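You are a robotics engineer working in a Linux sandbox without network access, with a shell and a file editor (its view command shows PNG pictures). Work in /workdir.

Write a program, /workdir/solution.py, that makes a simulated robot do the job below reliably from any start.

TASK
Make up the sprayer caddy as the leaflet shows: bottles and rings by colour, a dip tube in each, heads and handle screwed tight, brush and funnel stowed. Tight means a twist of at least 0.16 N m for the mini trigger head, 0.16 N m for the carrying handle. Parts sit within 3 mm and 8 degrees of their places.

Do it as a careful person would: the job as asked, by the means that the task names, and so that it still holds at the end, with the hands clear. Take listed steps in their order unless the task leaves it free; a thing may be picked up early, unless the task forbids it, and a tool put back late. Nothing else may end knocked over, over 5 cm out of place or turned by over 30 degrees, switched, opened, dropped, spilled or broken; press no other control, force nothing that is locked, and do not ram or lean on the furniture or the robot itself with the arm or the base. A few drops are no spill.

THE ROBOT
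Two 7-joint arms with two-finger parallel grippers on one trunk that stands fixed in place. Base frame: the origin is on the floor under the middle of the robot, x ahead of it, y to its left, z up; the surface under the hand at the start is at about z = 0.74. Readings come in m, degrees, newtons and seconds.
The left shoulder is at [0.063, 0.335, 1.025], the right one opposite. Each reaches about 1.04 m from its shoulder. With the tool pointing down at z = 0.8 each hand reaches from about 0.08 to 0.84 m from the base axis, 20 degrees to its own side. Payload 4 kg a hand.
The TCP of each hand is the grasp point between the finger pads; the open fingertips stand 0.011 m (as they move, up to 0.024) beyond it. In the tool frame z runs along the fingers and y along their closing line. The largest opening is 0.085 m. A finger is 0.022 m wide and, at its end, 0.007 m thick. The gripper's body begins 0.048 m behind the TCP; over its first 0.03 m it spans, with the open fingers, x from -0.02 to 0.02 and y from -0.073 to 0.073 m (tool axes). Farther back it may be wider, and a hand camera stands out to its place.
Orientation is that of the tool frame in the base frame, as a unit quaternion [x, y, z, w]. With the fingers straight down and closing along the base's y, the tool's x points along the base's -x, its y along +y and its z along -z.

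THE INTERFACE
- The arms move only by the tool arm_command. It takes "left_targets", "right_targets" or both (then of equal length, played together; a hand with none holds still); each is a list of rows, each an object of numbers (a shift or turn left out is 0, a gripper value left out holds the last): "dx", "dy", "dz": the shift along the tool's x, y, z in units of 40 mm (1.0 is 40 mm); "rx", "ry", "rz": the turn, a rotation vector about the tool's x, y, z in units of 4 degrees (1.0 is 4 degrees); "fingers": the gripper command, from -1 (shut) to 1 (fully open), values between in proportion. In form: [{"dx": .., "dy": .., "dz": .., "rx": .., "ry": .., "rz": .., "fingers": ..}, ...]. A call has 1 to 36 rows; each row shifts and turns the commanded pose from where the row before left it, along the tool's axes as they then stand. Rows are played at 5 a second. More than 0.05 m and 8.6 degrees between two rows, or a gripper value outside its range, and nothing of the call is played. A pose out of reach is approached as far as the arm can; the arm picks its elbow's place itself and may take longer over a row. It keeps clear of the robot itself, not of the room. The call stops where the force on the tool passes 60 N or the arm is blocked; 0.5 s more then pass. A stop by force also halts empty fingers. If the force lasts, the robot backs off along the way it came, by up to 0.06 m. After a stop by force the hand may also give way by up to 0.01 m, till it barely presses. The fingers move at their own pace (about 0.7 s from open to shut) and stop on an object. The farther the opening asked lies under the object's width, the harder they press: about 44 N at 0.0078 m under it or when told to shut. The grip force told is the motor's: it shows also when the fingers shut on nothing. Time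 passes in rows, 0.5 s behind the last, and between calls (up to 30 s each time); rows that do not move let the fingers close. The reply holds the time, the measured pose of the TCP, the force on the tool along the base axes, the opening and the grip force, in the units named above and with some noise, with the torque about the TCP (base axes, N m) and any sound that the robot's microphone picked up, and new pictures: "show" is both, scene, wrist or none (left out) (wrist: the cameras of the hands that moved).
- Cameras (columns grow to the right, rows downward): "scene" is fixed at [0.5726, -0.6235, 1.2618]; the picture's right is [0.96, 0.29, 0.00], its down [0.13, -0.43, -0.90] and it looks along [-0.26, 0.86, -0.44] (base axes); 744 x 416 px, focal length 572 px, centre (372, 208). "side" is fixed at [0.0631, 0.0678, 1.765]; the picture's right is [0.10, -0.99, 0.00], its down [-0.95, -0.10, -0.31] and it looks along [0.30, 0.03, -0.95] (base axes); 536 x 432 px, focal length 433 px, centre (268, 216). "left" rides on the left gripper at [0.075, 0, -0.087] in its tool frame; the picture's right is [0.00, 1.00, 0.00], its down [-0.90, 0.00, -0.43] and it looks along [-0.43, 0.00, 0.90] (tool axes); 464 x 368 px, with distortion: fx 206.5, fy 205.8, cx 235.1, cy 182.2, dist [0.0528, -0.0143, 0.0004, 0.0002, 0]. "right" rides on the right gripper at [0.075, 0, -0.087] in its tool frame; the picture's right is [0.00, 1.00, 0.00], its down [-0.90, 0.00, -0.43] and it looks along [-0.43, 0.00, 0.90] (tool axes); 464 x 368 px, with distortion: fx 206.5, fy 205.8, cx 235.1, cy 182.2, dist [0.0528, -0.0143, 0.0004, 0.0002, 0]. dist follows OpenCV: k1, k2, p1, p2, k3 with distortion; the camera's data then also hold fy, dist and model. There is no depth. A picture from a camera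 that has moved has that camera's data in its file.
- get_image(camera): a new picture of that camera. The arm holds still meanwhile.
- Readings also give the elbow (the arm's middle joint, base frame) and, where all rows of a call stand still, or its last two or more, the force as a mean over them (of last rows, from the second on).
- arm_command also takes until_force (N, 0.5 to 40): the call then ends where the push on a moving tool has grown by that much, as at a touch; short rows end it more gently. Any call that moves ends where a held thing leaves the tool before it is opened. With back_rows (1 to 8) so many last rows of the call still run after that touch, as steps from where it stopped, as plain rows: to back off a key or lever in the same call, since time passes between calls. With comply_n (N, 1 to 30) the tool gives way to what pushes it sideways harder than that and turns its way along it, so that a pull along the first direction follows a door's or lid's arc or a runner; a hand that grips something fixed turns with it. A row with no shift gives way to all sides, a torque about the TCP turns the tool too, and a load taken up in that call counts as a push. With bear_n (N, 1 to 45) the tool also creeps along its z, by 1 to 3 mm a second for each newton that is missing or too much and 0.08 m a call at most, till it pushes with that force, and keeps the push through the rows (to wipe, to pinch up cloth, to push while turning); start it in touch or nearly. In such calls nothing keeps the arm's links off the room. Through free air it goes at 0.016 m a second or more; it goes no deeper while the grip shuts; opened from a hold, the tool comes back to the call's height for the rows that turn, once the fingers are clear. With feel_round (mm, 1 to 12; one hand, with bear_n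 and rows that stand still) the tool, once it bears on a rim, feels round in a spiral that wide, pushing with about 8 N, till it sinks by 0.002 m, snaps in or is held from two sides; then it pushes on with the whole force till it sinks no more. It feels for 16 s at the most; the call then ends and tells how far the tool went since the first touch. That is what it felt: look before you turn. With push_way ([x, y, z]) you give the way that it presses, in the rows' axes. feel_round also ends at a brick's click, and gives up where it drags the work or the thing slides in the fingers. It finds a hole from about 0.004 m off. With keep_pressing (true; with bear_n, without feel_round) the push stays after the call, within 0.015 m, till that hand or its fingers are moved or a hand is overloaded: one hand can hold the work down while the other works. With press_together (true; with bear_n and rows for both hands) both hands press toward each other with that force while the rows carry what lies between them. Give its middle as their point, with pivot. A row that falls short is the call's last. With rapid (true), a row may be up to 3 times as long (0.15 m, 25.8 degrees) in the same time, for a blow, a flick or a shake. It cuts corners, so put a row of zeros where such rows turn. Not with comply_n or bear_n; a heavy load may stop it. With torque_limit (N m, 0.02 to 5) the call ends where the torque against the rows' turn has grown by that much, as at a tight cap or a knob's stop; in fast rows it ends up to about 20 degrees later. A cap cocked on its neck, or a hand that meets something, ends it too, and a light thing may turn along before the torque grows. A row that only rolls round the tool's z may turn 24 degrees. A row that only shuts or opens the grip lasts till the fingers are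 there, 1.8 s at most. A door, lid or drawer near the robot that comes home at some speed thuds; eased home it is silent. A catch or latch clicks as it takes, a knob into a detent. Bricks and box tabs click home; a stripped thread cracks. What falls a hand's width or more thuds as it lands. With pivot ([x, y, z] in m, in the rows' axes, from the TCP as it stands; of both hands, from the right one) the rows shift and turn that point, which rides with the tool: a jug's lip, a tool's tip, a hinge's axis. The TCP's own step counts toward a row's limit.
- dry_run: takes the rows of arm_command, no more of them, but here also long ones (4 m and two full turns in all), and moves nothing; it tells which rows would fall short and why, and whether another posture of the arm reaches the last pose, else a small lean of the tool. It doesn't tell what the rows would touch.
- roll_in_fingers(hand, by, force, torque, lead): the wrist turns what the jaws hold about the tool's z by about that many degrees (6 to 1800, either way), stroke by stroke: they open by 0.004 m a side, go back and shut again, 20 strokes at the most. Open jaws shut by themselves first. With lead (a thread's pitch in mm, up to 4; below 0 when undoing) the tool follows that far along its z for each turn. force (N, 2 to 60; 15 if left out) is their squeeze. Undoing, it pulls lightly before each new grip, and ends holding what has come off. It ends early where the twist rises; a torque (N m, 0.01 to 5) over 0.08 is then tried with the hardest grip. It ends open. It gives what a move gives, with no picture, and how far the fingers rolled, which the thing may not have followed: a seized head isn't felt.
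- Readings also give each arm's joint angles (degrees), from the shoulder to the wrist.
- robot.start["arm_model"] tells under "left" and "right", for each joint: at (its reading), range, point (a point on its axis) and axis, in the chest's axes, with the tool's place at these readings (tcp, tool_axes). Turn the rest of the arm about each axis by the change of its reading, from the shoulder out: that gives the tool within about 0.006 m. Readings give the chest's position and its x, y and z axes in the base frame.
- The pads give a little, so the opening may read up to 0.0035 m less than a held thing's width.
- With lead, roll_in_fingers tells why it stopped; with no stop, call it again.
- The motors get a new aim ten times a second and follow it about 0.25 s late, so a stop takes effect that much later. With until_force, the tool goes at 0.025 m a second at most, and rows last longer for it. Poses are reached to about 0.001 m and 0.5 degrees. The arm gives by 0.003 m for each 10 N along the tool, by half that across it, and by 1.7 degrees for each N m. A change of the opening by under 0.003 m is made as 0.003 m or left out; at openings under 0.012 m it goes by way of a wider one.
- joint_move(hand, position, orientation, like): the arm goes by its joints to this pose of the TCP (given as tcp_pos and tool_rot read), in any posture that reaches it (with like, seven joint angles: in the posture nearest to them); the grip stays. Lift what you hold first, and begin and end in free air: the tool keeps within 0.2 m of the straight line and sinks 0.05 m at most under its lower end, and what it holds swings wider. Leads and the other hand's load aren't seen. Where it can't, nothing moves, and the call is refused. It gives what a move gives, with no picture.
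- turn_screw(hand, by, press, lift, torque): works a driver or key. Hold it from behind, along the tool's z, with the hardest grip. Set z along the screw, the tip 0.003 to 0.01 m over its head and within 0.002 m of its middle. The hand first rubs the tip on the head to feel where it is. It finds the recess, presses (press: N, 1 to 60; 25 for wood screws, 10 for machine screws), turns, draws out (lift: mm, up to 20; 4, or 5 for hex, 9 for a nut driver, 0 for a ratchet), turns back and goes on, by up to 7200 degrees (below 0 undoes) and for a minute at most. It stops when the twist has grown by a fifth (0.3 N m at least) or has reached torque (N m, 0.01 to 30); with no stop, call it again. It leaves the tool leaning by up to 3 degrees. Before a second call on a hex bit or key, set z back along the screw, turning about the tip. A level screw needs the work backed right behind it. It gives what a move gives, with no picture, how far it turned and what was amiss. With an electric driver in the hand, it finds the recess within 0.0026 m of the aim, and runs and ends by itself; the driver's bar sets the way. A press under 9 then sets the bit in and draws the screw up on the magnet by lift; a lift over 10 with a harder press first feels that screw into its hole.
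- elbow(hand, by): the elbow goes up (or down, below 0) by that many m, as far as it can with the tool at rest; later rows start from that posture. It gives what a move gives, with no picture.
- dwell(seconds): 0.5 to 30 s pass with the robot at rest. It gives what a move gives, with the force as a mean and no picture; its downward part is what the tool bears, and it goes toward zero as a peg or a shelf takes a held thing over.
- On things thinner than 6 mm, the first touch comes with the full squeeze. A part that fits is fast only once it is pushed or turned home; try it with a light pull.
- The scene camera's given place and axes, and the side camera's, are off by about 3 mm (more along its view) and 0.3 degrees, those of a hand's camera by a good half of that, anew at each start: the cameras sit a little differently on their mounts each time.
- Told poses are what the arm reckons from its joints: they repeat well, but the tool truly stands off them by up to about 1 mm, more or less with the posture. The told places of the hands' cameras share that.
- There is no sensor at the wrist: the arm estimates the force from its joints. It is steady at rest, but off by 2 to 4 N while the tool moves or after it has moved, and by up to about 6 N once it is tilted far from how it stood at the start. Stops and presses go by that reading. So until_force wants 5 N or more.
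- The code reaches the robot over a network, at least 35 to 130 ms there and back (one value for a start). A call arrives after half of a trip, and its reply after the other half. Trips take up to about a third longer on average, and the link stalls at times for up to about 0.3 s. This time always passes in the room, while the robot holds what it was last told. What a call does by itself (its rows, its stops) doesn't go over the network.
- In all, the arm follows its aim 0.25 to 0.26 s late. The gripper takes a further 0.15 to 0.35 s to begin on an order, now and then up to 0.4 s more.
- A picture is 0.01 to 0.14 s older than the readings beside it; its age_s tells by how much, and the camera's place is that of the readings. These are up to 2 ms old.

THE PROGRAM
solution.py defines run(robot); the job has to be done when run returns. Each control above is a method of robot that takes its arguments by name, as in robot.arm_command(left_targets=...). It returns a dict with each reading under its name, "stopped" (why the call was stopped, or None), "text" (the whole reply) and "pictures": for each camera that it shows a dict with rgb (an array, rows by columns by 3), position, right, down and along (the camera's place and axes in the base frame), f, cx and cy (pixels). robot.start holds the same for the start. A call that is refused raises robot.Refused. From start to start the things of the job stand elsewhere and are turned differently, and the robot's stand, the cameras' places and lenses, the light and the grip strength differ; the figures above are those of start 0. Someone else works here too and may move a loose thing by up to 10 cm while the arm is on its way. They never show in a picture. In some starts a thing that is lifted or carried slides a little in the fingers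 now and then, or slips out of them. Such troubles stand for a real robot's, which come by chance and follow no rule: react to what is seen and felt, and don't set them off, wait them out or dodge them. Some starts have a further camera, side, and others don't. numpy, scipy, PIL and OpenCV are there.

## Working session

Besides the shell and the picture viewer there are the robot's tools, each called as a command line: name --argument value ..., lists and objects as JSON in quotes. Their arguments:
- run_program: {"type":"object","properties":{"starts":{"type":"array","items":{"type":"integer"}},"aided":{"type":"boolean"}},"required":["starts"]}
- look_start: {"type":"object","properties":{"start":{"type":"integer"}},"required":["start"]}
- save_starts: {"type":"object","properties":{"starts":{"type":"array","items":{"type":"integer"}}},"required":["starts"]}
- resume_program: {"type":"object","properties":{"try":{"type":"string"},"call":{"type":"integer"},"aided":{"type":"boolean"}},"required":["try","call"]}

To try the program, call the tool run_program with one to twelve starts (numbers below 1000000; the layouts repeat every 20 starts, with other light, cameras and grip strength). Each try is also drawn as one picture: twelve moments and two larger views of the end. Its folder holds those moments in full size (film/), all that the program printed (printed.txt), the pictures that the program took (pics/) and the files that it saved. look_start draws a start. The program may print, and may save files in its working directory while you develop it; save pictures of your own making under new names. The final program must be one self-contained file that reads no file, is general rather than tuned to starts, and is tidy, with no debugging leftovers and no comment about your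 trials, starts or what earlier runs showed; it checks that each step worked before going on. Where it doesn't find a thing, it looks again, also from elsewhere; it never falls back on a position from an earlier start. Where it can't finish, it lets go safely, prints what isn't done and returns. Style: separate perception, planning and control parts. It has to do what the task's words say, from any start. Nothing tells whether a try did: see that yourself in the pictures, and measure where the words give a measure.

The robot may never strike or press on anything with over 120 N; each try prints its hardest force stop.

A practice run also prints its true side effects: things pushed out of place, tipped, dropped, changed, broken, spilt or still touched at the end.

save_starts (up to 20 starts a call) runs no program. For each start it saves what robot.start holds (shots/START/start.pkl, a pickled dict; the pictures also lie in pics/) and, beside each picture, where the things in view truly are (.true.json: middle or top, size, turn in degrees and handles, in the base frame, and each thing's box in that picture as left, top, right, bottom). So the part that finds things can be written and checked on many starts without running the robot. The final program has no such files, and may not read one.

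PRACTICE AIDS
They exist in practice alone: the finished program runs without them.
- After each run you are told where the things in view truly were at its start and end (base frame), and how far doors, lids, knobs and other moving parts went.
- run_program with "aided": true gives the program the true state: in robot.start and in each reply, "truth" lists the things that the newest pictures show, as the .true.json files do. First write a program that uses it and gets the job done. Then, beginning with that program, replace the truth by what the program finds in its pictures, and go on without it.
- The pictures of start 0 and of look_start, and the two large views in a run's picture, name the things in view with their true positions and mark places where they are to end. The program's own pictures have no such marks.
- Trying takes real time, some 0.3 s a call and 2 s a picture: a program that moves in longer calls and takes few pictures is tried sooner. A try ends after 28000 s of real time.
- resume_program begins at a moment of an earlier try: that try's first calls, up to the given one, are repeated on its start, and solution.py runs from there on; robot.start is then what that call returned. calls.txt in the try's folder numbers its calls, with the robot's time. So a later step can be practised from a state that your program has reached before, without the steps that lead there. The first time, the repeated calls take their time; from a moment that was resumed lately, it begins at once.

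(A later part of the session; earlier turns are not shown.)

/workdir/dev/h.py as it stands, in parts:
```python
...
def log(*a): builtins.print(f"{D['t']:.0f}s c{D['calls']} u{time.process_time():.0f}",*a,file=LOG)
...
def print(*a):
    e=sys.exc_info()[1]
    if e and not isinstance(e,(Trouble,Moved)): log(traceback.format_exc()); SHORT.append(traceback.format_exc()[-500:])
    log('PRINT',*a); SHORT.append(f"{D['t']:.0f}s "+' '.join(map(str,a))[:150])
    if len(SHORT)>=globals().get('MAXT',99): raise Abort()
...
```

run_program --starts '[41,42,44,46,47,49,50,51,57,59]' --aided true

```text
start 41: the program ran to its end; ended at 1086 s after 765 calls; force stops 0; side effects: none; picture: runs/035_start41/film.png
truly, at the start (base frame, m): sprayer caddy middle [0.535, 0.205, 0.765], turned -66.0 degrees; blue square bottle middle [0.407, 0.527, 0.79], turned -144.0 degrees; blue neck ring middle [0.362, 0.214, 0.744], turned 90.0 degrees; dip tube middle [0.595, -0.113, 0.799], turned 91.0 degrees; red square bottle middle [0.412, 0.404, 0.79], turned -36.0 degrees; red neck ring middle [0.322, 0.347, 0.744], turned 127.0 degrees; dip tube middle [0.559, -0.113, 0.799], turned 91.0 degrees; yellow square bottle middle [0.551, 0.377, 0.79], turned -96.0 degrees; yellow neck ring middle [0.379, 0.137, 0.744], turned 1.0 degrees; dip tube middle [0.523, -0.114, 0.799], turned 91.0 degrees; green square bottle middle [0.53, 0.461, 0.79], turned 33.0 degrees; green neck ring middle [0.34, 0.286, 0.744], turned -32.0 degrees; dip tube middle [0.487, -0.114, 0.799], turned 91.0 degrees; neck brush middle [0.447, -0.115, 0.798], turned 91.0 degrees; mini funnel middle [0.397, -0.115, 0.78], turned 91.0 degrees; mini trigger head middle [0.536, -0.004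, 0.753], turned -53.0 degrees
truly, at the end (base frame, m): sprayer caddy middle [0.548, 0.223, 0.765], turned -78.0 degrees; blue square bottle middle [0.587, 0.283, 0.796], turned -167.0 degrees; blue neck ring middle [0.587, 0.283, 0.828], turned 93.0 degrees; dip tube middle [0.595, -0.113, 0.799], turned 91.0 degrees; red square bottle middle [0.607, 0.184, 0.796], turned -78.0 degrees; red neck ring middle [0.607, 0.184, 0.828], turned 101.0 degrees; dip tube middle [0.559, -0.113, 0.799], turned 91.0 degrees; yellow square bottle middle [0.488, 0.262, 0.796], turned -167.0 degrees; yellow neck ring middle [0.489, 0.261, 0.828], turned 16.0 degrees; dip tube middle [0.586, 0.282, 0.812], turned 112.0 degrees; green square bottle middle [0.509, 0.164, 0.796], turned 14.0 degrees; green neck ring middle [0.34, 0.286, 0.744], turned -32.0 degrees; dip tube middle [0.489, 0.262, 0.812], turned 120.0 degrees; neck brush middle [0.447, -0.115, 0.798], turned 91.0 degrees; mini funnel middle [0.397, -0.115, 0.78], turned 91.0 degrees; mini trigger head middle [0.485, 0.271, 0.859], turned -69.0 degrees
1086s Not done: handle, funnel, brush. 
sim 1086 cpu 91 real 2978 calls 765 mem 181

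start 42: the program ran to its end; ended at 1323 s after 897 calls; force stops 0; side effects: none; picture: runs/035_start42/film.png
truly, at the start (base frame, m): sprayer caddy middle [0.566, 0.142, 0.765], turned -79.0 degrees; blue square bottle middle [0.4, 0.456, 0.79], turned 164.0 degrees; blue neck ring middle [0.391, 0.126, 0.744], turned -143.0 degrees; dip tube middle [0.631, -0.158, 0.799], turned 88.0 degrees; red square bottle middle [0.41, 0.189, 0.79], turned 13.0 degrees; red neck ring middle [0.368, 0.352, 0.744], turned 9.0 degrees; dip tube middle [0.595, -0.156, 0.799], turned 88.0 degrees; yellow square bottle middle [0.507, 0.294, 0.79], turned -71.0 degrees; yellow neck ring middle [0.34, 0.062, 0.744], turned -150.0 degrees; dip tube middle [0.559, -0.155, 0.799], turned 88.0 degrees; green square bottle middle [0.491, 0.405, 0.79], turned 136.0 degrees; green neck ring middle [0.34, 0.19, 0.744], turned -21.0 degrees; dip tube middle [0.523, -0.154, 0.799], turned 88.0 degrees; neck brush middle [0.483, -0.153, 0.798], turned 88.0 degrees; mini funnel middle [0.395, -0.143, 0.772], turned -2.0 degrees; mini trigger head middle [0.62, -0.037, 0.761], turned -113.0 degrees
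truly, at the end (base frame, m): sprayer caddy middle [0.572, 0.146, 0.765], turned -83.0 degrees; blue square bottle middle [0.616, 0.201, 0.796], turned 99.0 degrees; blue neck ring middle [0.616, 0.202, 0.828], turned -109.0 degrees; dip tube middle [0.631, -0.16, 0.799], turned 88.0 degrees; red square bottle middle [0.627, 0.101, 0.796], turned 8.0 degrees; red neck ring middle [0.628, 0.101, 0.828], turned -26.0 degrees; dip tube middle [0.595, -0.158, 0.799], turned 88.0 degrees; yellow square bottle middle [0.516, 0.189, 0.796], turned -81.0 degrees; yellow neck ring middle [0.517, 0.189, 0.828], turned -163.0 degrees; dip tube middle [0.616, 0.202, 0.812], turned 112.0 degrees; green square bottle middle [0.528, 0.09, 0.796], turned 98.0 degrees; green neck ring middle [0.34, 0.19, 0.744], turned -21.0 degrees; dip tube middle [0.517, 0.19, 0.812], turned 98.0 degrees; neck brush middle [0.484, -0.154, 0.798], turned 88.0 degrees; mini funnel middle [0.395, -0.143, 0.772], turned -2.0 degrees; mini trigger head middle [0.522, 0.098, 0.859], turned -54.0 degrees
314s Trouble: the ring at the yellow pocket does not go in.
323s Trouble: the yellow ring has tipped in the fingers.
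1323s Not done: handle, funnel, brush. 
sim 1323 cpu 96 real 3588 calls 897 mem 175

start 44: the program ran to its end; ended at 1307 s after 856 calls; force stops 0; side effects: none; picture: runs/035_start44/film.png
truly, at the start (base frame, m): sprayer caddy middle [0.552, 0.173, 0.765], turned 88.0 degrees; blue square bottle middle [0.425, 0.49, 0.79], turned -106.0 degrees; blue neck ring middle [0.316, 0.135, 0.744], turned -168.0 degrees; dip tube middle [0.66, -0.09, 0.799], turned 93.0 degrees; red square bottle middle [0.357, 0.236, 0.79], turned -179.0 degrees; red neck ring middle [0.331, 0.348, 0.744], turned -17.0 degrees; dip tube middle [0.624, -0.092, 0.799], turned 93.0 degrees; yellow square bottle middle [0.551, 0.315, 0.79], turned -62.0 degrees; yellow neck ring middle [0.418, 0.087, 0.744], turned -91.0 degrees; dip tube middle [0.588, -0.094, 0.799], turned 93.0 degrees; green square bottle middle [0.435, 0.305, 0.79], turned 164.0 degrees; green neck ring middle [0.399, 0.395, 0.744], turned 67.0 degrees; dip tube middle [0.552, -0.097, 0.799], turned 93.0 degrees; neck brush middle [0.512, -0.099, 0.798], turned 93.0 degrees; mini funnel middle [0.462, -0.102, 0.78], turned 93.0 degrees; mini trigger head middle [0.649, 0.021, 0.752], turned 86.0 degrees
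truly, at the end (base frame, m): sprayer caddy middle [0.551, 0.176, 0.765], turned 85.0 degrees; blue square bottle middle [0.497, 0.13, 0.796], turned 178.0 degrees; blue neck ring middle [0.497, 0.13, 0.828], turned 177.0 degrees; dip tube middle [0.66, -0.09, 0.799], turned 93.0 degrees; red square bottle middle [0.506, 0.229, 0.796], turned 175.0 degrees; red neck ring middle [0.507, 0.229, 0.828], turned -40.0 degrees; dip tube middle [0.624, -0.092, 0.799], turned 93.0 degrees; yellow square bottle middle [0.597, 0.122, 0.796], turned -93.0 degrees; yellow neck ring middle [0.598, 0.122, 0.828], turned -77.0 degrees; dip tube middle [0.497, 0.13, 0.812], turned 117.0 degrees; green square bottle middle [0.605, 0.221, 0.796], turned 177.0 degrees; green neck ring middle [0.399, 0.395, 0.744], turned 67.0 degrees; dip tube middle [0.597, 0.122, 0.812], turned 88.0 degrees; neck brush middle [0.512, -0.099, 0.798], turned 93.0 degrees; mini funnel middle [0.462, -0.102, 0.78], turned 93.0 degrees; mini trigger head middle [0.499, 0.12, 0.859], turned 102.0 degrees
435s Not where it was: head.
1112s Not where it was: head.
1307s Not done: handle, funnel, brush. 
sim 1307 cpu 107 real 3457 calls 856 mem 180

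start 46: the program ran to its end; ended at 1242 s after 845 calls; force stops 0; side effects: none; picture: runs/035_start46/film.png
truly, at the start (base frame, m): sprayer caddy middle [0.475, 0.1, 0.765], turned -90.0 degrees; blue square bottle middle [0.33, 0.39, 0.79], turned 85.0 degrees; blue neck ring middle [0.268, 0.126, 0.744], turned -78.0 degrees; dip tube middle [0.57, -0.202, 0.799], turned 89.0 degrees; red square bottle middle [0.408, 0.299, 0.79], turned 140.0 degrees; red neck ring middle [0.272, 0.291, 0.744], turned -74.0 degrees; dip tube middle [0.534, -0.202, 0.799], turned 89.0 degrees; yellow square bottle middle [0.516, 0.235, 0.79], turned 120.0 degrees; yellow neck ring middle [0.34, 0.113, 0.744], turned 106.0 degrees; dip tube middle [0.498, -0.201, 0.799], turned 89.0 degrees; green square bottle middle [0.442, 0.396, 0.79], turned 36.0 degrees; green neck ring middle [0.333, 0.236, 0.744], turned 101.0 degrees; dip tube middle [0.462, -0.2, 0.799], turned 89.0 degrees; neck brush middle [0.422, -0.2, 0.798], turned 89.0 degrees; mini funnel middle [0.357, -0.154, 0.772], turned 11.0 degrees; mini trigger head middle [0.502, -0.031, 0.756], turned 161.0 degrees
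truly, at the end (base frame, m): sprayer caddy middle [0.478, 0.099, 0.765], turned -90.0 degrees; blue square bottle middle [0.528, 0.15, 0.796], turned 93.0 degrees; blue neck ring middle [0.529, 0.149, 0.828], turned -131.0 degrees; dip tube middle [0.57, -0.202, 0.799], turned 89.0 degrees; red square bottle middle [0.529, 0.05, 0.796], turned 90.0 degrees; red neck ring middle [0.529, 0.049, 0.828], turned -115.0 degrees; dip tube middle [0.534, -0.202, 0.799], turned 89.0 degrees; yellow square bottle middle [0.428, 0.149, 0.796], turned 92.0 degrees; yellow neck ring middle [0.429, 0.15, 0.828], turned 85.0 degrees; dip tube middle [0.528, 0.15, 0.812], turned 106.0 degrees; green square bottle middle [0.429, 0.049, 0.796], turned 2.0 degrees; green neck ring middle [0.333, 0.236, 0.744], turned 101.0 degrees; dip tube middle [0.429, 0.149, 0.812], turned 140.0 degrees; neck brush middle [0.422, -0.2, 0.798], turned 89.0 degrees; mini funnel middle [0.357, -0.154, 0.772], turned 11.0 degrees; mini trigger head middle [0.424, 0.059, 0.859], turned -65.0 degrees
398s Trouble: the ring at the blue pocket does not go in.
1242s Not done: handle, funnel, brush. 
sim 1242 cpu 102 real 3418 calls 845 mem 178

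start 47: the program ran to its end; ended at 1221 s after 834 calls; force stops 0; side effects: none; picture: runs/035_start47/film.png
truly, at the start (base frame, m): sprayer caddy middle [0.565, 0.144, 0.765], turned -110.0 degrees; blue square bottle middle [0.471, 0.411, 0.79], turned -144.0 degrees; blue neck ring middle [0.349, 0.149, 0.744], turned -94.0 degrees; dip tube middle [0.584, -0.208, 0.799], turned 89.0 degrees; red square bottle middle [0.425, 0.312, 0.79], turned 88.0 degrees; red neck ring middle [0.382, 0.232, 0.744], turned 4.0 degrees; dip tube middle [0.548, -0.207, 0.799], turned 89.0 degrees; yellow square bottle middle [0.506, 0.307, 0.79], turned 34.0 degrees; yellow neck ring middle [0.399, 0.059, 0.744], turned 34.0 degrees; dip tube middle [0.512, -0.207, 0.799], turned 89.0 degrees; green square bottle middle [0.542, 0.434, 0.79], turned 17.0 degrees; green neck ring middle [0.407, 0.126, 0.744], turned 169.0 degrees; dip tube middle [0.476, -0.207, 0.799], turned 89.0 degrees; neck brush middle [0.436, -0.206, 0.798], turned 89.0 degrees; mini funnel middle [0.389, -0.163, 0.772], turned -103.0 degrees; mini trigger head middle [0.63, -0.027, 0.756], turned 180.0 degrees
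truly, at the end (base frame, m): sprayer caddy middle [0.579, 0.14, 0.765], turned -112.0 degrees; blue square bottle middle [0.644, 0.167, 0.796], turned 160.0 degrees; blue neck ring middle [0.643, 0.167, 0.828], turned -70.0 degrees; dip tube middle [0.584, -0.208, 0.799], turned 89.0 degrees; red square bottle middle [0.606, 0.075, 0.796], turned 68.0 degrees; red neck ring middle [0.607, 0.075, 0.828], turned -24.0 degrees; dip tube middle [0.548, -0.207, 0.799], turned 89.0 degrees; yellow square bottle middle [0.551, 0.206, 0.796], turned -20.0 degrees; yellow neck ring middle [0.551, 0.205, 0.828], turned 71.0 degrees; dip tube middle [0.644, 0.167, 0.812], turned 123.0 degrees; green square bottle middle [0.513, 0.114, 0.796], turned -21.0 degrees; green neck ring middle [0.407, 0.126, 0.744], turned 169.0 degrees; dip tube middle [0.551, 0.205, 0.812], turned 144.0 degrees; neck brush middle [0.436, -0.206, 0.798], turned 89.0 degrees; mini funnel middle [0.389, -0.163, 0.772], turned -103.0 degrees; mini trigger head middle [0.554, 0.215, 0.858], turned -107.0 degrees
686s Trouble: the head slipped out of the right hand.
1221s Not done: handle, funnel, brush. 
sim 1221 cpu 102 real 3293 calls 834 mem 182

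start 49: the program ran to its end; ended at 1315 s after 931 calls; force stops 0; side effects: none; picture: runs/035_start49/film.png
truly, at the start (base frame, m): sprayer caddy middle [0.475, 0.1, 0.765], turned -90.0 degrees; blue square bottle middle [0.394, 0.321, 0.79], turned 71.0 degrees; blue neck ring middle [0.317, 0.143, 0.744], turned -61.0 degrees; dip tube middle [0.557, -0.211, 0.799], turned 91.0 degrees; red square bottle middle [0.393, 0.24, 0.79], turned 155.0 degrees; red neck ring middle [0.319, 0.327, 0.744], turned 129.0 degrees; dip tube middle [0.521, -0.211, 0.799], turned 91.0 degrees; yellow square bottle middle [0.477, 0.287, 0.79], turned 19.0 degrees; yellow neck ring middle [0.284, -0.005, 0.744], turned -99.0 degrees; dip tube middle [0.485, -0.212, 0.799], turned 91.0 degrees; green square bottle middle [0.358, 0.393, 0.79], turned 10.0 degrees; green neck ring middle [0.232, 0.123, 0.744], turned -33.0 degrees; dip tube middle [0.449, -0.212, 0.799], turned 91.0 degrees; neck brush middle [0.409, -0.213, 0.798], turned 91.0 degrees; mini funnel middle [0.32, -0.186, 0.772], turned -24.0 degrees; mini trigger head middle [0.576, -0.04, 0.752], turned 115.0 degrees
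truly, at the end (base frame, m): sprayer caddy middle [0.491, 0.095, 0.765], turned -88.0 degrees; blue square bottle middle [0.54, 0.146, 0.796], turned 4.0 degrees; blue neck ring middle [0.54, 0.146, 0.828], turned -99.0 degrees; dip tube middle [0.557, -0.211, 0.799], turned 91.0 degrees; red square bottle middle [0.543, 0.046, 0.796], turned -179.0 degrees; red neck ring middle [0.543, 0.046, 0.828], turned 102.0 degrees; dip tube middle [0.521, -0.211, 0.799], turned 91.0 degrees; yellow square bottle middle [0.44, 0.143, 0.796], turned 3.0 degrees; yellow neck ring middle [0.44, 0.143, 0.828], turned -55.0 degrees; dip tube middle [0.539, 0.146, 0.812], turned 88.0 degrees; green square bottle middle [0.442, 0.044, 0.796], turned 3.0 degrees; green neck ring middle [0.232, 0.123, 0.744], turned -33.0 degrees; dip tube middle [0.44, 0.143, 0.812], turned 75.0 degrees; neck brush middle [0.409, -0.213, 0.798], turned 91.0 degrees; mini funnel middle [0.32, -0.186, 0.772], turned -24.0 degrees; mini trigger head middle [0.541, 0.156, 0.858], turned -96.0 degrees
381s Trouble: the ring at the blue pocket does not go in.
1136s Trouble: the head at the blue pocket does not go in.
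1310s Not where it was: caddy.
1315s Not done: handle, funnel, brush. 
sim 1315 cpu 102 real 3588 calls 931 mem 179

start 50: the program ran to its end; ended at 1376 s after 872 calls; force stops 0; side effects: none; picture: runs/035_start50/film.png
truly, at the start (base frame, m): sprayer caddy middle [0.575, 0.1, 0.765], turned -90.0 degrees; blue square bottle middle [0.533, 0.426, 0.79], turned 89.0 degrees; blue neck ring middle [0.405, 0.065, 0.744], turned -57.0 degrees; dip tube middle [0.602, -0.188, 0.799], turned 90.0 degrees; red square bottle middle [0.446, 0.295, 0.79], turned 98.0 degrees; red neck ring middle [0.493, 0.366, 0.744], turned 179.0 degrees; dip tube middle [0.566, -0.188, 0.799], turned 90.0 degrees; yellow square bottle middle [0.594, 0.257, 0.79], turned -165.0 degrees; yellow neck ring middle [0.36, 0.13, 0.744], turned 27.0 degrees; dip tube middle [0.53, -0.188, 0.799], turned 90.0 degrees; green square bottle middle [0.605, 0.386, 0.79], turned 159.0 degrees; green neck ring middle [0.53, 0.266, 0.744], turned -19.0 degrees; dip tube middle [0.494, -0.187, 0.799], turned 90.0 degrees; neck brush middle [0.454, -0.187, 0.798], turned 90.0 degrees; mini funnel middle [0.404, -0.187, 0.78], turned 90.0 degrees; mini trigger head middle [0.638, -0.092, 0.764], turned -28.0 degrees
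truly, at the end (base frame, m): sprayer caddy middle [0.578, 0.101, 0.765], turned -91.0 degrees; blue square bottle middle [0.629, 0.15, 0.796], turned 91.0 degrees; blue neck ring middle [0.63, 0.151, 0.828], turned -27.0 degrees; dip tube middle [0.602, -0.186, 0.799], turned 90.0 degrees; red square bottle middle [0.627, 0.05, 0.796], turned 89.0 degrees; red neck ring middle [0.628, 0.049, 0.828], turned 135.0 degrees; dip tube middle [0.566, -0.186, 0.799], turned 90.0 degrees; yellow square bottle middle [0.529, 0.152, 0.796], turned -179.0 degrees; yellow neck ring middle [0.53, 0.153, 0.828], turned 2.0 degrees; dip tube middle [0.629, 0.15, 0.812], turned 121.0 degrees; green square bottle middle [0.527, 0.052, 0.796], turned 91.0 degrees; green neck ring middle [0.53, 0.266, 0.744], turned -19.0 degrees; dip tube middle [0.53, 0.152, 0.812], turned 19.0 degrees; neck brush middle [0.455, -0.186, 0.798], turned 90.0 degrees; mini funnel middle [0.405, -0.186, 0.78], turned 90.0 degrees; mini trigger head middle [0.522, 0.061, 0.859], turned -61.0 degrees
719s Not where it was: head.
1376s Not done: handle, funnel, brush. 
sim 1376 cpu 111 real 3650 calls 872 mem 174

start 51: the program ran to its end; ended at 1284 s after 879 calls; force stops 0; side effects: none; picture: runs/035_start51/film.png
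truly, at the start (base frame, m): sprayer caddy middle [0.568, 0.109, 0.765], turned -89.0 degrees; blue square bottle middle [0.445, 0.375, 0.79], turned 66.0 degrees; blue neck ring middle [0.398, 0.111, 0.744], turned -164.0 degrees; dip tube middle [0.622, -0.191, 0.799], turned 86.0 degrees; red square bottle middle [0.516, 0.332, 0.79], turned 23.0 degrees; red neck ring middle [0.378, 0.253, 0.744], turned -151.0 degrees; dip tube middle [0.586, -0.189, 0.799], turned 86.0 degrees; yellow square bottle middle [0.681, 0.249, 0.79], turned -38.0 degrees; yellow neck ring middle [0.365, 0.002, 0.744], turned -165.0 degrees; dip tube middle [0.55, -0.187, 0.799], turned 86.0 degrees; green square bottle middle [0.586, 0.271, 0.79], turned 15.0 degrees; green neck ring middle [0.51, 0.265, 0.744], turned 123.0 degrees; dip tube middle [0.514, -0.184, 0.799], turned 86.0 degrees; neck brush middle [0.474, -0.182, 0.798], turned 86.0 degrees; mini funnel middle [0.403, -0.217, 0.772], turned 4.0 degrees; mini trigger head middle [0.663, -0.046, 0.752], turned -89.0 degrees
truly, at the end (base frame, m): sprayer caddy middle [0.578, 0.112, 0.765], turned -92.0 degrees; blue square bottle middle [0.63, 0.16, 0.796], turned 1.0 degrees; blue neck ring middle [0.629, 0.161, 0.828], turned -144.0 degrees; dip tube middle [0.622, -0.19, 0.799], turned 86.0 degrees; red square bottle middle [0.626, 0.06, 0.796], turned -91.0 degrees; red neck ring middle [0.626, 0.06, 0.828], turned -166.0 degrees; dip tube middle [0.586, -0.188, 0.799], turned 86.0 degrees; yellow square bottle middle [0.53, 0.164, 0.796], turned -89.0 degrees; yellow neck ring middle [0.529, 0.164, 0.828], turned -124.0 degrees; dip tube middle [0.629, 0.16, 0.812], turned 111.0 degrees; green square bottle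 middle [0.526, 0.064, 0.796], turned 0.0 degrees; green neck ring middle [0.51, 0.265, 0.744], turned 123.0 degrees; dip tube middle [0.529, 0.164, 0.812], turned -149.0 degrees; neck brush middle [0.474, -0.181, 0.798], turned 86.0 degrees; mini funnel middle [0.403, -0.217, 0.772], turned 4.0 degrees; mini trigger head middle [0.522, 0.073, 0.859], turned -67.0 degrees
188s Trouble: the red bottle slipped out of the left hand.
744s Not where it was: head.
1284s Not done: handle, funnel, brush. 
sim 1284 cpu 107 real 3346 calls 879 mem 181

start 57: the program ran to its end; ended at 1187 s after 824 calls; force stops 0; side effects: none; picture: runs/035_start57/film.png
truly, at the start (base frame, m): sprayer caddy middle [0.593, 0.102, 0.765], turned -93.0 degrees; blue square bottle middle [0.446, 0.276, 0.79], turned 31.0 degrees; blue neck ring middle [0.403, 0.107, 0.744], turned 141.0 degrees; dip tube middle [0.659, -0.192, 0.799], turned 87.0 degrees; red square bottle middle [0.527, 0.255, 0.79], turned 32.0 degrees; red neck ring middle [0.416, 0.356, 0.744], turned -164.0 degrees; dip tube middle [0.624, -0.19, 0.799], turned 87.0 degrees; yellow square bottle middle [0.625, 0.246, 0.79], turned -160.0 degrees; yellow neck ring middle [0.37, 0.027, 0.744], turned 130.0 degrees; dip tube middle [0.588, -0.189, 0.799], turned 87.0 degrees; green square bottle middle [0.7, 0.31, 0.79], turned 19.0 degrees; green neck ring middle [0.442, 0.201, 0.744], turned -51.0 degrees; dip tube middle [0.552, -0.187, 0.799], turned 87.0 degrees; neck brush middle [0.512, -0.185, 0.798], turned 87.0 degrees; mini funnel middle [0.462, -0.182, 0.78], turned 87.0 degrees; mini trigger head middle [0.712, -0.099, 0.752], turned -96.0 degrees
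truly, at the end (base frame, m): sprayer caddy middle [0.604, 0.102, 0.765], turned -94.0 degrees; blue square bottle middle [0.658, 0.148, 0.796], turned -2.0 degrees; blue neck ring middle [0.658, 0.148, 0.828], turned 174.0 degrees; dip tube middle [0.658, 0.149, 0.812], turned 113.0 degrees; red square bottle middle [0.65, 0.048, 0.796], turned -3.0 degrees; red neck ring middle [0.65, 0.049, 0.828], turned 176.0 degrees; dip tube middle [0.624, -0.189, 0.799], turned 88.0 degrees; yellow square bottle middle [0.558, 0.156, 0.796], turned 177.0 degrees; yellow neck ring middle [0.558, 0.156, 0.828], turned 158.0 degrees; dip tube middle [0.588, -0.188, 0.799], turned 88.0 degrees; green square bottle middle [0.55, 0.056, 0.796], turned -3.0 degrees; green neck ring middle [0.442, 0.201, 0.744], turned -51.0 degrees; dip tube middle [0.558, 0.156, 0.812], turned -138.0 degrees; neck brush middle [0.512, -0.185, 0.798], turned 87.0 degrees; mini funnel middle [0.462, -0.182, 0.78], turned 87.0 degrees; mini trigger head middle [0.662, 0.158, 0.858], turned -113.0 degrees
323s Trouble: the left hand did not get hold of the red ring.
1187s Not done: handle, funnel, brush. 
sim 1187 cpu 89 real 3119 calls 824 mem 177

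start 59: the program ran to its end; ended at 1109 s after 760 calls; force stops 0; side effects: none; picture: runs/035_start59/film.png
truly, at the start (base frame, m): sprayer caddy middle [0.518, 0.192, 0.765], turned -89.0 degrees; blue square bottle middle [0.375, 0.45, 0.79], turned 41.0 degrees; blue neck ring middle [0.344, 0.144, 0.744], turned 23.0 degrees; dip tube middle [0.634, -0.077, 0.799], turned 94.0 degrees; red square bottle middle [0.438, 0.355, 0.79], turned -94.0 degrees; red neck ring middle [0.374, 0.297, 0.744], turned 131.0 degrees; dip tube middle [0.598, -0.08, 0.799], turned 94.0 degrees; yellow square bottle middle [0.611, 0.366, 0.79], turned -72.0 degrees; yellow neck ring middle [0.277, 0.088, 0.744], turned 51.0 degrees; dip tube middle [0.562, -0.083, 0.799], turned 94.0 degrees; green square bottle middle [0.454, 0.433, 0.79], turned 124.0 degrees; green neck ring middle [0.362, 0.215, 0.744], turned 12.0 degrees; dip tube middle [0.526, -0.085, 0.799], turned 94.0 degrees; neck brush middle [0.486, -0.088, 0.798], turned 94.0 degrees; mini funnel middle [0.405, -0.056, 0.753], turned -88.0 degrees; mini trigger head middle [0.67, 0.034, 0.752], turned -82.0 degrees
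truly, at the end (base frame, m): sprayer caddy middle [0.524, 0.195, 0.765], turned -92.0 degrees; blue square bottle middle [0.575, 0.243, 0.796], turned 1.0 degrees; blue neck ring middle [0.575, 0.244, 0.828], turned 54.0 degrees; dip tube middle [0.634, -0.077, 0.799], turned 94.0 degrees; red square bottle middle [0.572, 0.143, 0.796], turned -90.0 degrees; red neck ring middle [0.573, 0.143, 0.828], turned 102.0 degrees; dip tube middle [0.598, -0.08, 0.799], turned 94.0 degrees; yellow square bottle middle [0.475, 0.246, 0.796], turned -90.0 degrees; yellow neck ring middle [0.475, 0.247, 0.828], turned 98.0 degrees; dip tube middle [0.575, 0.243, 0.812], turned 132.0 degrees; green square bottle middle [0.472, 0.146, 0.796], turned 90.0 degrees; green neck ring middle [0.362, 0.215, 0.744], turned 12.0 degrees; dip tube middle [0.475, 0.246, 0.812], turned 138.0 degrees; neck brush middle [0.486, -0.088, 0.798], turned 94.0 degrees; mini funnel middle [0.405, -0.056, 0.753], turned -88.0 degrees; mini trigger head middle [0.579, 0.253, 0.858], turned -112.0 degrees
1109s Not done: handle, funnel, brush. 
sim 1109 cpu 86 real 3054 calls 760 mem 174
```

```bash
cd /workdir && cat > dev/t88.py <<'E'
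import glob,re,numpy as np,sys,ast
wrap=lambda a:(a+180)%360-180
def load(pocket):
    for d in sorted(glob.glob('/workdir/runs/035_start*')):
        seq=[]
        for l in open(d+'/log.txt'):
            if ' TRU ' in l:
                r=eval(l.split(' TRU ',1)[1])
                if r[1]==pocket:
                    if r[0]=='start': seq=[]
                    seq.append(r)
        yield d[-2:],seq
if __name__=='__main__':
  for s,seq in load(sys.argv[1]):
    if len(sys.argv)>2 and s not in sys.argv[2:]: continue
    print('==',s)
    o0=seq[0][8]; h0=seq[0][6]
    for tag,p,w,tw,op,F,hd,z,o in seq:
        if 0<w<640: continue
        def y(k): return f"{wrap(o[k][1]-o0[k][1]):4.0f}" if k in o and k in o0 else '   -'
        def ft(k): return f"{o[k][3][0]*1000:.0f}-{o[k][3][1]*1000:.0f}/t{o[k][2]}" if k in o else '-'
        print(f"{tag:5s} {w:6.1f} tw{tw:5.2f} op{op*1000:.1f} F{F:3.0f} hand{wrap(hd-h0):4.0f} head{y('head')} bottle{y('bottle')} ring{y('ring')} tube{y('tube')} caddy{y('caddy')} | {ft('head')} {ft('ring')} {ft('bottle')} {ft('tube')}")
E
python3 dev/t88.py red 41 46 47; python3 dev/t88.py green 41; grep -il "crack\|click\|sound" runs/035*/log.txt
```

```text
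== 41
start    0.0 tw 0.04 op18.0 F 16 hand   0 head   - bottle   0 ring   0 tube   - caddy   0 | - 824-833/t1 746-847/t1 -
wind   660.2 tw-0.06 op18.0 F 14 hand  60 head   - bottle   0 ring   0 tube   - caddy   0 | - 824-834/t2 746-849/t2 -
wind   670.6 tw 0.07 op18.0 F 17 hand  50 head   - bottle   0 ring   0 tube   - caddy   0 | - 824-835/t2 746-849/t2 -
wind   680.5 tw 0.09 op18.0 F 16 hand-140 head   - bottle   0 ring   0 tube   - caddy   0 | - 824-833/t0 746-847/t0 -
wind   690.5 tw-0.07 op18.0 F 17 hand-150 head   - bottle   0 ring   0 tube   - caddy   0 | - 824-833/t0 746-847/t0 -
wind   700.6 tw-0.09 op18.0 F 16 hand-160 head   - bottle   0 ring   0 tube   - caddy   0 | - 824-833/t0 746-847/t0 -
wind   710.4 tw 0.02 op18.0 F 20 hand-170 head   - bottle   0 ring   0 tube   - caddy   0 | - 824-833/t0 746-847/t0 -
wind   714.6 tw 0.02 op18.0 F 17 hand-174 head   - bottle   0 ring   0 tube   - caddy   0 | - 824-833/t0 746-847/t0 -
wind   718.6 tw 0.00 op18.0 F 18 hand-178 head   - bottle   0 ring   0 tube   - caddy   0 | - 824-833/t0 746-847/t0 -
wind   722.6 tw 0.00 op18.0 F 21 hand 178 head   - bottle   0 ring   0 tube   - caddy   0 | - 824-833/t0 746-847/t0 -
wind   726.5 tw-0.06 op18.0 F 16 hand 174 head   - bottle   0 ring   0 tube   - caddy   0 | - 824-833/t0 746-847/t0 -
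wind   730.6 tw-0.08 op18.0 F 19 hand 170 head   - bottle   0 ring   0 tube   - caddy   0 | - 824-833/t0 746-847/t0 -
wind   734.7 tw-0.06 op18.0 F 16 hand 166 head   - bottle   0 ring   0 tube   - caddy   0 | - 824-833/t0 746-847/t0 -
wind   738.4 tw-0.02 op18.0 F 19 hand 162 head   - bottle   0 ring   0 tube   - caddy   0 | - 824-833/t0 746-847/t0 -
wind   742.3 tw 0.02 op18.0 F 19 hand 158 head   - bottle   0 ring   0 tube   - caddy   0 | - 824-833/t0 746-847/t0 -
wind   746.5 tw 0.10 op18.0 F 18 hand 154 head   - bottle   0 ring   0 tube   - caddy   0 | - 824-833/t0 746-847/t0 -
wind   750.4 tw 0.09 op18.0 F 15 hand 150 head   - bottle   0 ring   0 tube   - caddy   0 | - 824-833/t0 746-847/t0 -
wind   754.7 tw 0.23 op18.0 F 19 hand 146 head   - bottle   0 ring   0 tube   - caddy   0 | - 824-833/t0 746-847/t0 -
wind   758.7 tw 0.11 op18.0 F 19 hand 142 head   - bottle   0 ring   0 tube   - caddy   0 | - 824-833/t1 746-847/t1 -
wind   762.3 tw 0.00 op18.0 F 16 hand 138 head   - bottle   0 ring   0 tube   - caddy   0 | - 824-833/t0 746-847/t0 -
wind   766.4 tw 0.03 op18.0 F 17 hand 134 head   - bottle   0 ring   0 tube   - caddy   0 | - 824-833/t1 746-847/t1 -
wind   770.2 tw 0.08 op18.0 F 17 hand 130 head   - bottle   0 ring   0 tube   - caddy   0 | - 824-833/t1 746-847/t1 -
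wind   779.4 tw 0.41 op18.3 F 18 hand 121 head   - bottle  -8 ring  -8 tube   - caddy  -5 | - 824-833/t1 746-848/t1 -
wind   783.5 tw 0.35 op18.3 F 18 hand 117 head   - bottle -12 ring -12 tube   - caddy  -9 | - 824-833/t1 746-848/t1 -
wind   787.3 tw 0.46 op18.9 F 18 hand 113 head   - bottle -15 ring -15 tube   - caddy -12 | - 824-833/t1 746-847/t1 -
back   784.3 tw-0.05 op18.0 F 20 hand 116 head   - bottle -14 ring -14 tube   - caddy -12 | - 824-833/t1 746-847/t1 -
back   780.3 tw-0.08 op18.0 F 20 hand 120 head   - bottle -12 ring -12 tube   - caddy -12 | - 824-833/t1 746-847/t1 -
back   776.7 tw-0.08 op18.0 F 17 hand 124 head   - bottle -12 ring -12 tube   - caddy -12 | - 824-833/t0 746-847/t0 -
back   772.8 tw-0.07 op18.0 F 18 hand 128 head   - bottle -12 ring -12 tube   - caddy -12 | - 824-833/t0 746-847/t0 -
back   768.9 tw-0.10 op18.0 F 18 hand 132 head   - bottle -12 ring -12 tube   - caddy -12 | - 824-833/t0 746-847/t0 -
back   764.6 tw-0.07 op18.0 F 18 hand 136 head   - bottle -12 ring -12 tube   - caddy -12 | - 824-833/t0 746-847/t0 -
back   760.8 tw-0.05 op18.0 F 18 hand 140 head   - bottle -12 ring -12 tube   - caddy -12 | - 824-833/t0 746-847/t0 -
back   756.7 tw-0.11 op18.0 F 17 hand 144 head   - bottle -12 ring -12 tube   - caddy -12 | - 824-833/t0 746-847/t0 -
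back   752.3 tw-0.08 op18.0 F 18 hand 148 head   - bottle -12 ring -12 tube   - caddy -12 | - 824-833/t0 746-847/t0 -
== 46
start    0.0 tw-0.04 op18.0 F 18 hand   0 head   - bottle   0 ring   0 tube   - caddy   0 | - 824-834/t1 746-848/t1 -
wind   660.0 tw-0.09 op18.0 F 12 hand-120 head   - bottle  -1 ring  -1 tube   - caddy   0 | - 824-833/t0 746-847/t0 -
wind   669.7 tw-0.26 op18.0 F 18 hand-130 head   - bottle   0 ring   0 tube   - caddy   0 | - 824-833/t0 746-847/t0 -
wind   679.8 tw-0.12 op18.0 F 18 hand-140 head   - bottle   0 ring   0 tube   - caddy   0 | - 824-833/t0 746-847/t0 -
wind   690.0 tw-0.15 op18.0 F 19 hand-150 head   - bottle   0 ring   0 tube   - caddy   0 | - 824-833/t0 746-847/t0 -
wind   699.9 tw 0.07 op18.0 F 18 hand-160 head   - bottle   0 ring   0 tube   - caddy   0 | - 824-833/t1 746-847/t1 -
wind   709.8 tw-0.07 op18.0 F 18 hand-170 head   - bottle   0 ring   0 tube   - caddy   0 | - 824-833/t1 746-847/t1 -
wind   714.1 tw-0.06 op18.0 F 18 hand-174 head   - bottle   0 ring   0 tube   - caddy   0 | - 824-833/t1 746-847/t1 -
wind   717.7 tw-0.08 op18.0 F 18 hand-178 head   - bottle   0 ring   0 tube   - caddy   0 | - 824-833/t1 746-847/t1 -
wind   721.7 tw-0.04 op18.0 F 18 hand 178 head   - bottle   0 ring   0 tube   - caddy   0 | - 824-833/t1 746-847/t1 -
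wind   725.2 tw 0.17 op18.0 F 18 hand 175 head   - bottle  -1 ring  -1 tube   - caddy   0 | - 824-833/t1 746-848/t1 -
wind   728.6 tw 0.76 op18.5 F 19 hand 171 head   - bottle  -4 ring  -3 tube   - caddy   0 | - 824-834/t1 746-848/t1 -
back   726.0 tw-0.01 op18.0 F 19 hand 174 head   - bottle  -2 ring  -2 tube   - caddy   0 | - 824-834/t1 746-848/t1 -
back   722.1 tw-0.13 op18.0 F 18 hand 178 head   - bottle   0 ring   0 tube   - caddy   0 | - 824-834/t1 746-848/t1 -
back   718.2 tw-0.16 op18.0 F 18 hand-178 head   - bottle   0 ring   0 tube   - caddy   0 | - 824-834/t1 746-848/t1 -
back   714.1 tw 0.01 op18.0 F 18 hand-174 head   - bottle   0 ring   0 tube   - caddy   0 | - 824-834/t1 746-848/t1 -
back   710.1 tw-0.12 op18.0 F 19 hand-170 head   - bottle   0 ring   0 tube   - caddy   0 | - 824-834/t1 746-848/t1 -
back   706.2 tw-0.17 op18.0 F 17 hand-166 head   - bottle   0 ring   0 tube   - caddy   0 | - 824-834/t1 746-848/t1 -
back   702.4 tw-0.26 op18.0 F 18 hand-162 head   - bottle   0 ring   0 tube   - caddy   0 | - 824-834/t1 746-848/t1 -
back   698.0 tw-0.25 op18.0 F 17 hand-158 head   - bottle   0 ring   0 tube   - caddy   0 | - 824-834/t1 746-848/t1 -
back   693.9 tw-0.15 op18.0 F 18 hand-154 head   - bottle   0 ring   0 tube   - caddy   0 | - 824-834/t1 746-848/t1 -
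== 47
start    0.0 tw-0.07 op18.0 F 16 hand   0 head   - bottle   0 ring   0 tube   - caddy   0 | - 824-833/t1 745-847/t1 -
wind   640.0 tw-0.10 op18.0 F 12 hand  80 head   - bottle   0 ring   0 tube   - caddy   0 | - 824-833/t0 746-847/t0 -
wind   659.8 tw-0.04 op18.0 F 12 hand-120 head   - bottle   0 ring   0 tube   - caddy   0 | - 824-833/t0 746-847/t0 -
wind   669.9 tw-0.08 op18.0 F 17 hand-130 head   - bottle   0 ring   0 tube   - caddy   0 | - 824-833/t0 746-847/t0 -
wind   679.9 tw-0.07 op18.0 F 18 hand-140 head   - bottle   0 ring   0 tube   - caddy   0 | - 824-833/t0 745-847/t0 -
wind   689.8 tw-0.05 op18.0 F 20 hand-150 head   - bottle   0 ring   0 tube   - caddy   0 | - 823-833/t0 745-847/t0 -
wind   699.8 tw 0.02 op18.0 F 20 hand-160 head   - bottle   0 ring   0 tube   - caddy   0 | - 823-833/t1 745-847/t1 -
wind   709.9 tw 0.02 op18.0 F 16 hand-170 head   - bottle   0 ring   0 tube   - caddy   0 | - 823-833/t1 745-847/t1 -
wind   713.5 tw 0.15 op18.0 F 19 hand-174 head   - bottle   0 ring  -1 tube   - caddy   0 | - 824-833/t1 745-847/t1 -
wind   717.7 tw 0.00 op18.0 F 19 hand-178 head   - bottle  -1 ring  -1 tube   - caddy   0 | - 823-833/t1 745-847/t1 -
wind   721.8 tw-0.10 op18.0 F 17 hand 178 head   - bottle  -1 ring  -1 tube   - caddy   0 | - 824-833/t1 745-847/t1 -
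wind   725.9 tw-0.04 op18.0 F 18 hand 174 head   - bottle   0 ring  -1 tube   - caddy   0 | - 823-833/t1 745-847/t1 -
wind   729.5 tw-0.08 op18.0 F 15 hand 170 head   - bottle   0 ring   0 tube   - caddy   0 | - 823-833/t1 745-847/t1 -
wind   733.5 tw 0.09 op18.0 F 19 hand 166 head   - bottle  -1 ring  -2 tube   - caddy   0 | - 824-833/t1 745-847/t1 -
wind   736.5 tw 0.45 op18.5 F 17 hand 163 head   - bottle  -4 ring  -4 tube   - caddy  -1 | - 824-833/t1 745-847/t1 -
wind   740.7 tw 0.24 op18.5 F 19 hand 159 head   - bottle  -8 ring  -8 tube   - caddy  -5 | - 823-833/t1 745-847/t1 -
back   737.7 tw-0.13 op18.0 F 19 hand 162 head   - bottle  -6 ring  -6 tube   - caddy  -5 | - 823-833/t1 745-847/t1 -
back   734.0 tw-0.24 op18.0 F 17 hand 166 head   - bottle  -3 ring  -3 tube   - caddy  -5 | - 823-833/t1 745-847/t1 -
back   729.8 tw-0.02 op18.0 F 17 hand 170 head   - bottle  -3 ring  -3 tube   - caddy  -5 | - 824-833/t0 745-847/t0 -
back   725.9 tw-0.16 op18.0 F 17 hand 174 head   - bottle  -3 ring  -4 tube   - caddy  -5 | - 824-833/t0 745-847/t0 -
back   722.0 tw-0.05 op18.0 F 18 hand 178 head   - bottle  -4 ring  -4 tube   - caddy  -5 | - 824-833/t0 746-847/t0 -
back   718.0 tw-0.24 op18.0 F 18 hand-178 head   - bottle  -3 ring  -3 tube   - caddy  -5 | - 824-833/t0 746-847/t0 -
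back   714.0 tw-0.28 op18.0 F 18 hand-174 head   - bottle  -2 ring  -2 tube   - caddy  -5 | - 823-833/t0 745-847/t0 -
back   710.1 tw-0.16 op18.0 F 18 hand-170 head   - bottle  -2 ring  -2 tube   - caddy  -5 | - 824-833/t0 745-847/t0 -
back   705.9 tw-0.14 op18.0 F 17 hand-166 head   - bottle  -3 ring  -3 tube   - caddy  -5 | - 824-833/t0 745-847/t0 -
== 41
start    0.0 tw 0.02 op18.0 F 17 hand   0 head   - bottle   0 ring   - tube   - caddy   0 | - - 745-847/t1 -
wind   659.8 tw-0.05 op18.0 F 13 hand  60 head   - bottle   0 ring   - tube   - caddy   0 | - - 746-847/t0 -
wind   669.8 tw-0.02 op18.0 F 18 hand  50 head   - bottle   0 ring   - tube   - caddy   0 | - - 745-847/t1 -
wind   679.8 tw 0.07 op18.0 F 18 hand  40 head   - bottle   0 ring   - tube   - caddy   0 | - - 745-847/t1 -
wind   689.7 tw 0.05 op18.0 F 19 hand  30 head   - bottle   0 ring   - tube   - caddy   0 | - - 745-847/t1 -
wind   699.9 tw 0.11 op18.0 F 20 hand-160 head   - bottle   0 ring   - tube   - caddy   0 | - - 745-847/t1 -
wind   709.5 tw 0.09 op18.0 F 18 hand-169 head   - bottle   0 ring   - tube   - caddy   0 | - - 745-847/t1 -
wind   713.6 tw 0.06 op18.0 F 18 hand-174 head   - bottle  -1 ring   - tube   - caddy   0 | - - 745-847/t1 -
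wind   717.4 tw 0.07 op18.3 F 18 hand-177 head   - bottle  -2 ring   - tube   - caddy   0 | - - 745-847/t1 -
wind   721.5 tw 0.11 op18.3 F 18 hand 179 head   - bottle  -2 ring   - tube   - caddy   0 | - - 745-847/t1 -
wind   725.1 tw 0.44 op18.9 F 18 hand 175 head   - bottle  -3 ring   - tube   - caddy   0 | - - 745-847/t1 -
wind   728.7 tw 0.57 op20.1 F 19 hand 171 head   - bottle  -3 ring   - tube   - caddy   0 | - - 745-847/t1 -
back   725.5 tw 0.26 op18.9 F 19 hand 175 head   - bottle  -3 ring   - tube   - caddy   0 | - - 745-847/t1 -
back   721.8 tw 0.04 op18.0 F 18 hand 178 head   - bottle  -1 ring   - tube   - caddy   0 | - - 745-847/t1 -
back   718.3 tw-0.13 op18.0 F 19 hand-178 head   - bottle   1 ring   - tube   - caddy   0 | - - 745-847/t1 -
back   714.4 tw-0.19 op18.0 F 18 hand-174 head   - bottle   2 ring   - tube   - caddy   0 | - - 745-847/t1 -
back   710.3 tw-0.13 op18.0 F 19 hand-170 head   - bottle   3 ring   - tube   - caddy   0 | - - 745-847/t1 -
back   706.4 tw-0.16 op18.0 F 17 hand-166 head   - bottle   3 ring   - tube   - caddy   0 | - - 745-847/t1 -
back   702.2 tw-0.17 op18.0 F 17 hand-162 head   - bottle   3 ring   - tube   - caddy   0 | - - 745-847/t1 -
back   698.4 tw-0.17 op18.0 F 18 hand-158 head   - bottle   3 ring   - tube   - caddy   0 | - - 745-847/t1 -
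back   694.0 tw-0.15 op18.0 F 18 hand-154 head   - bottle   3 ring   - tube   - caddy   0 | - - 745-847/t1 -
```

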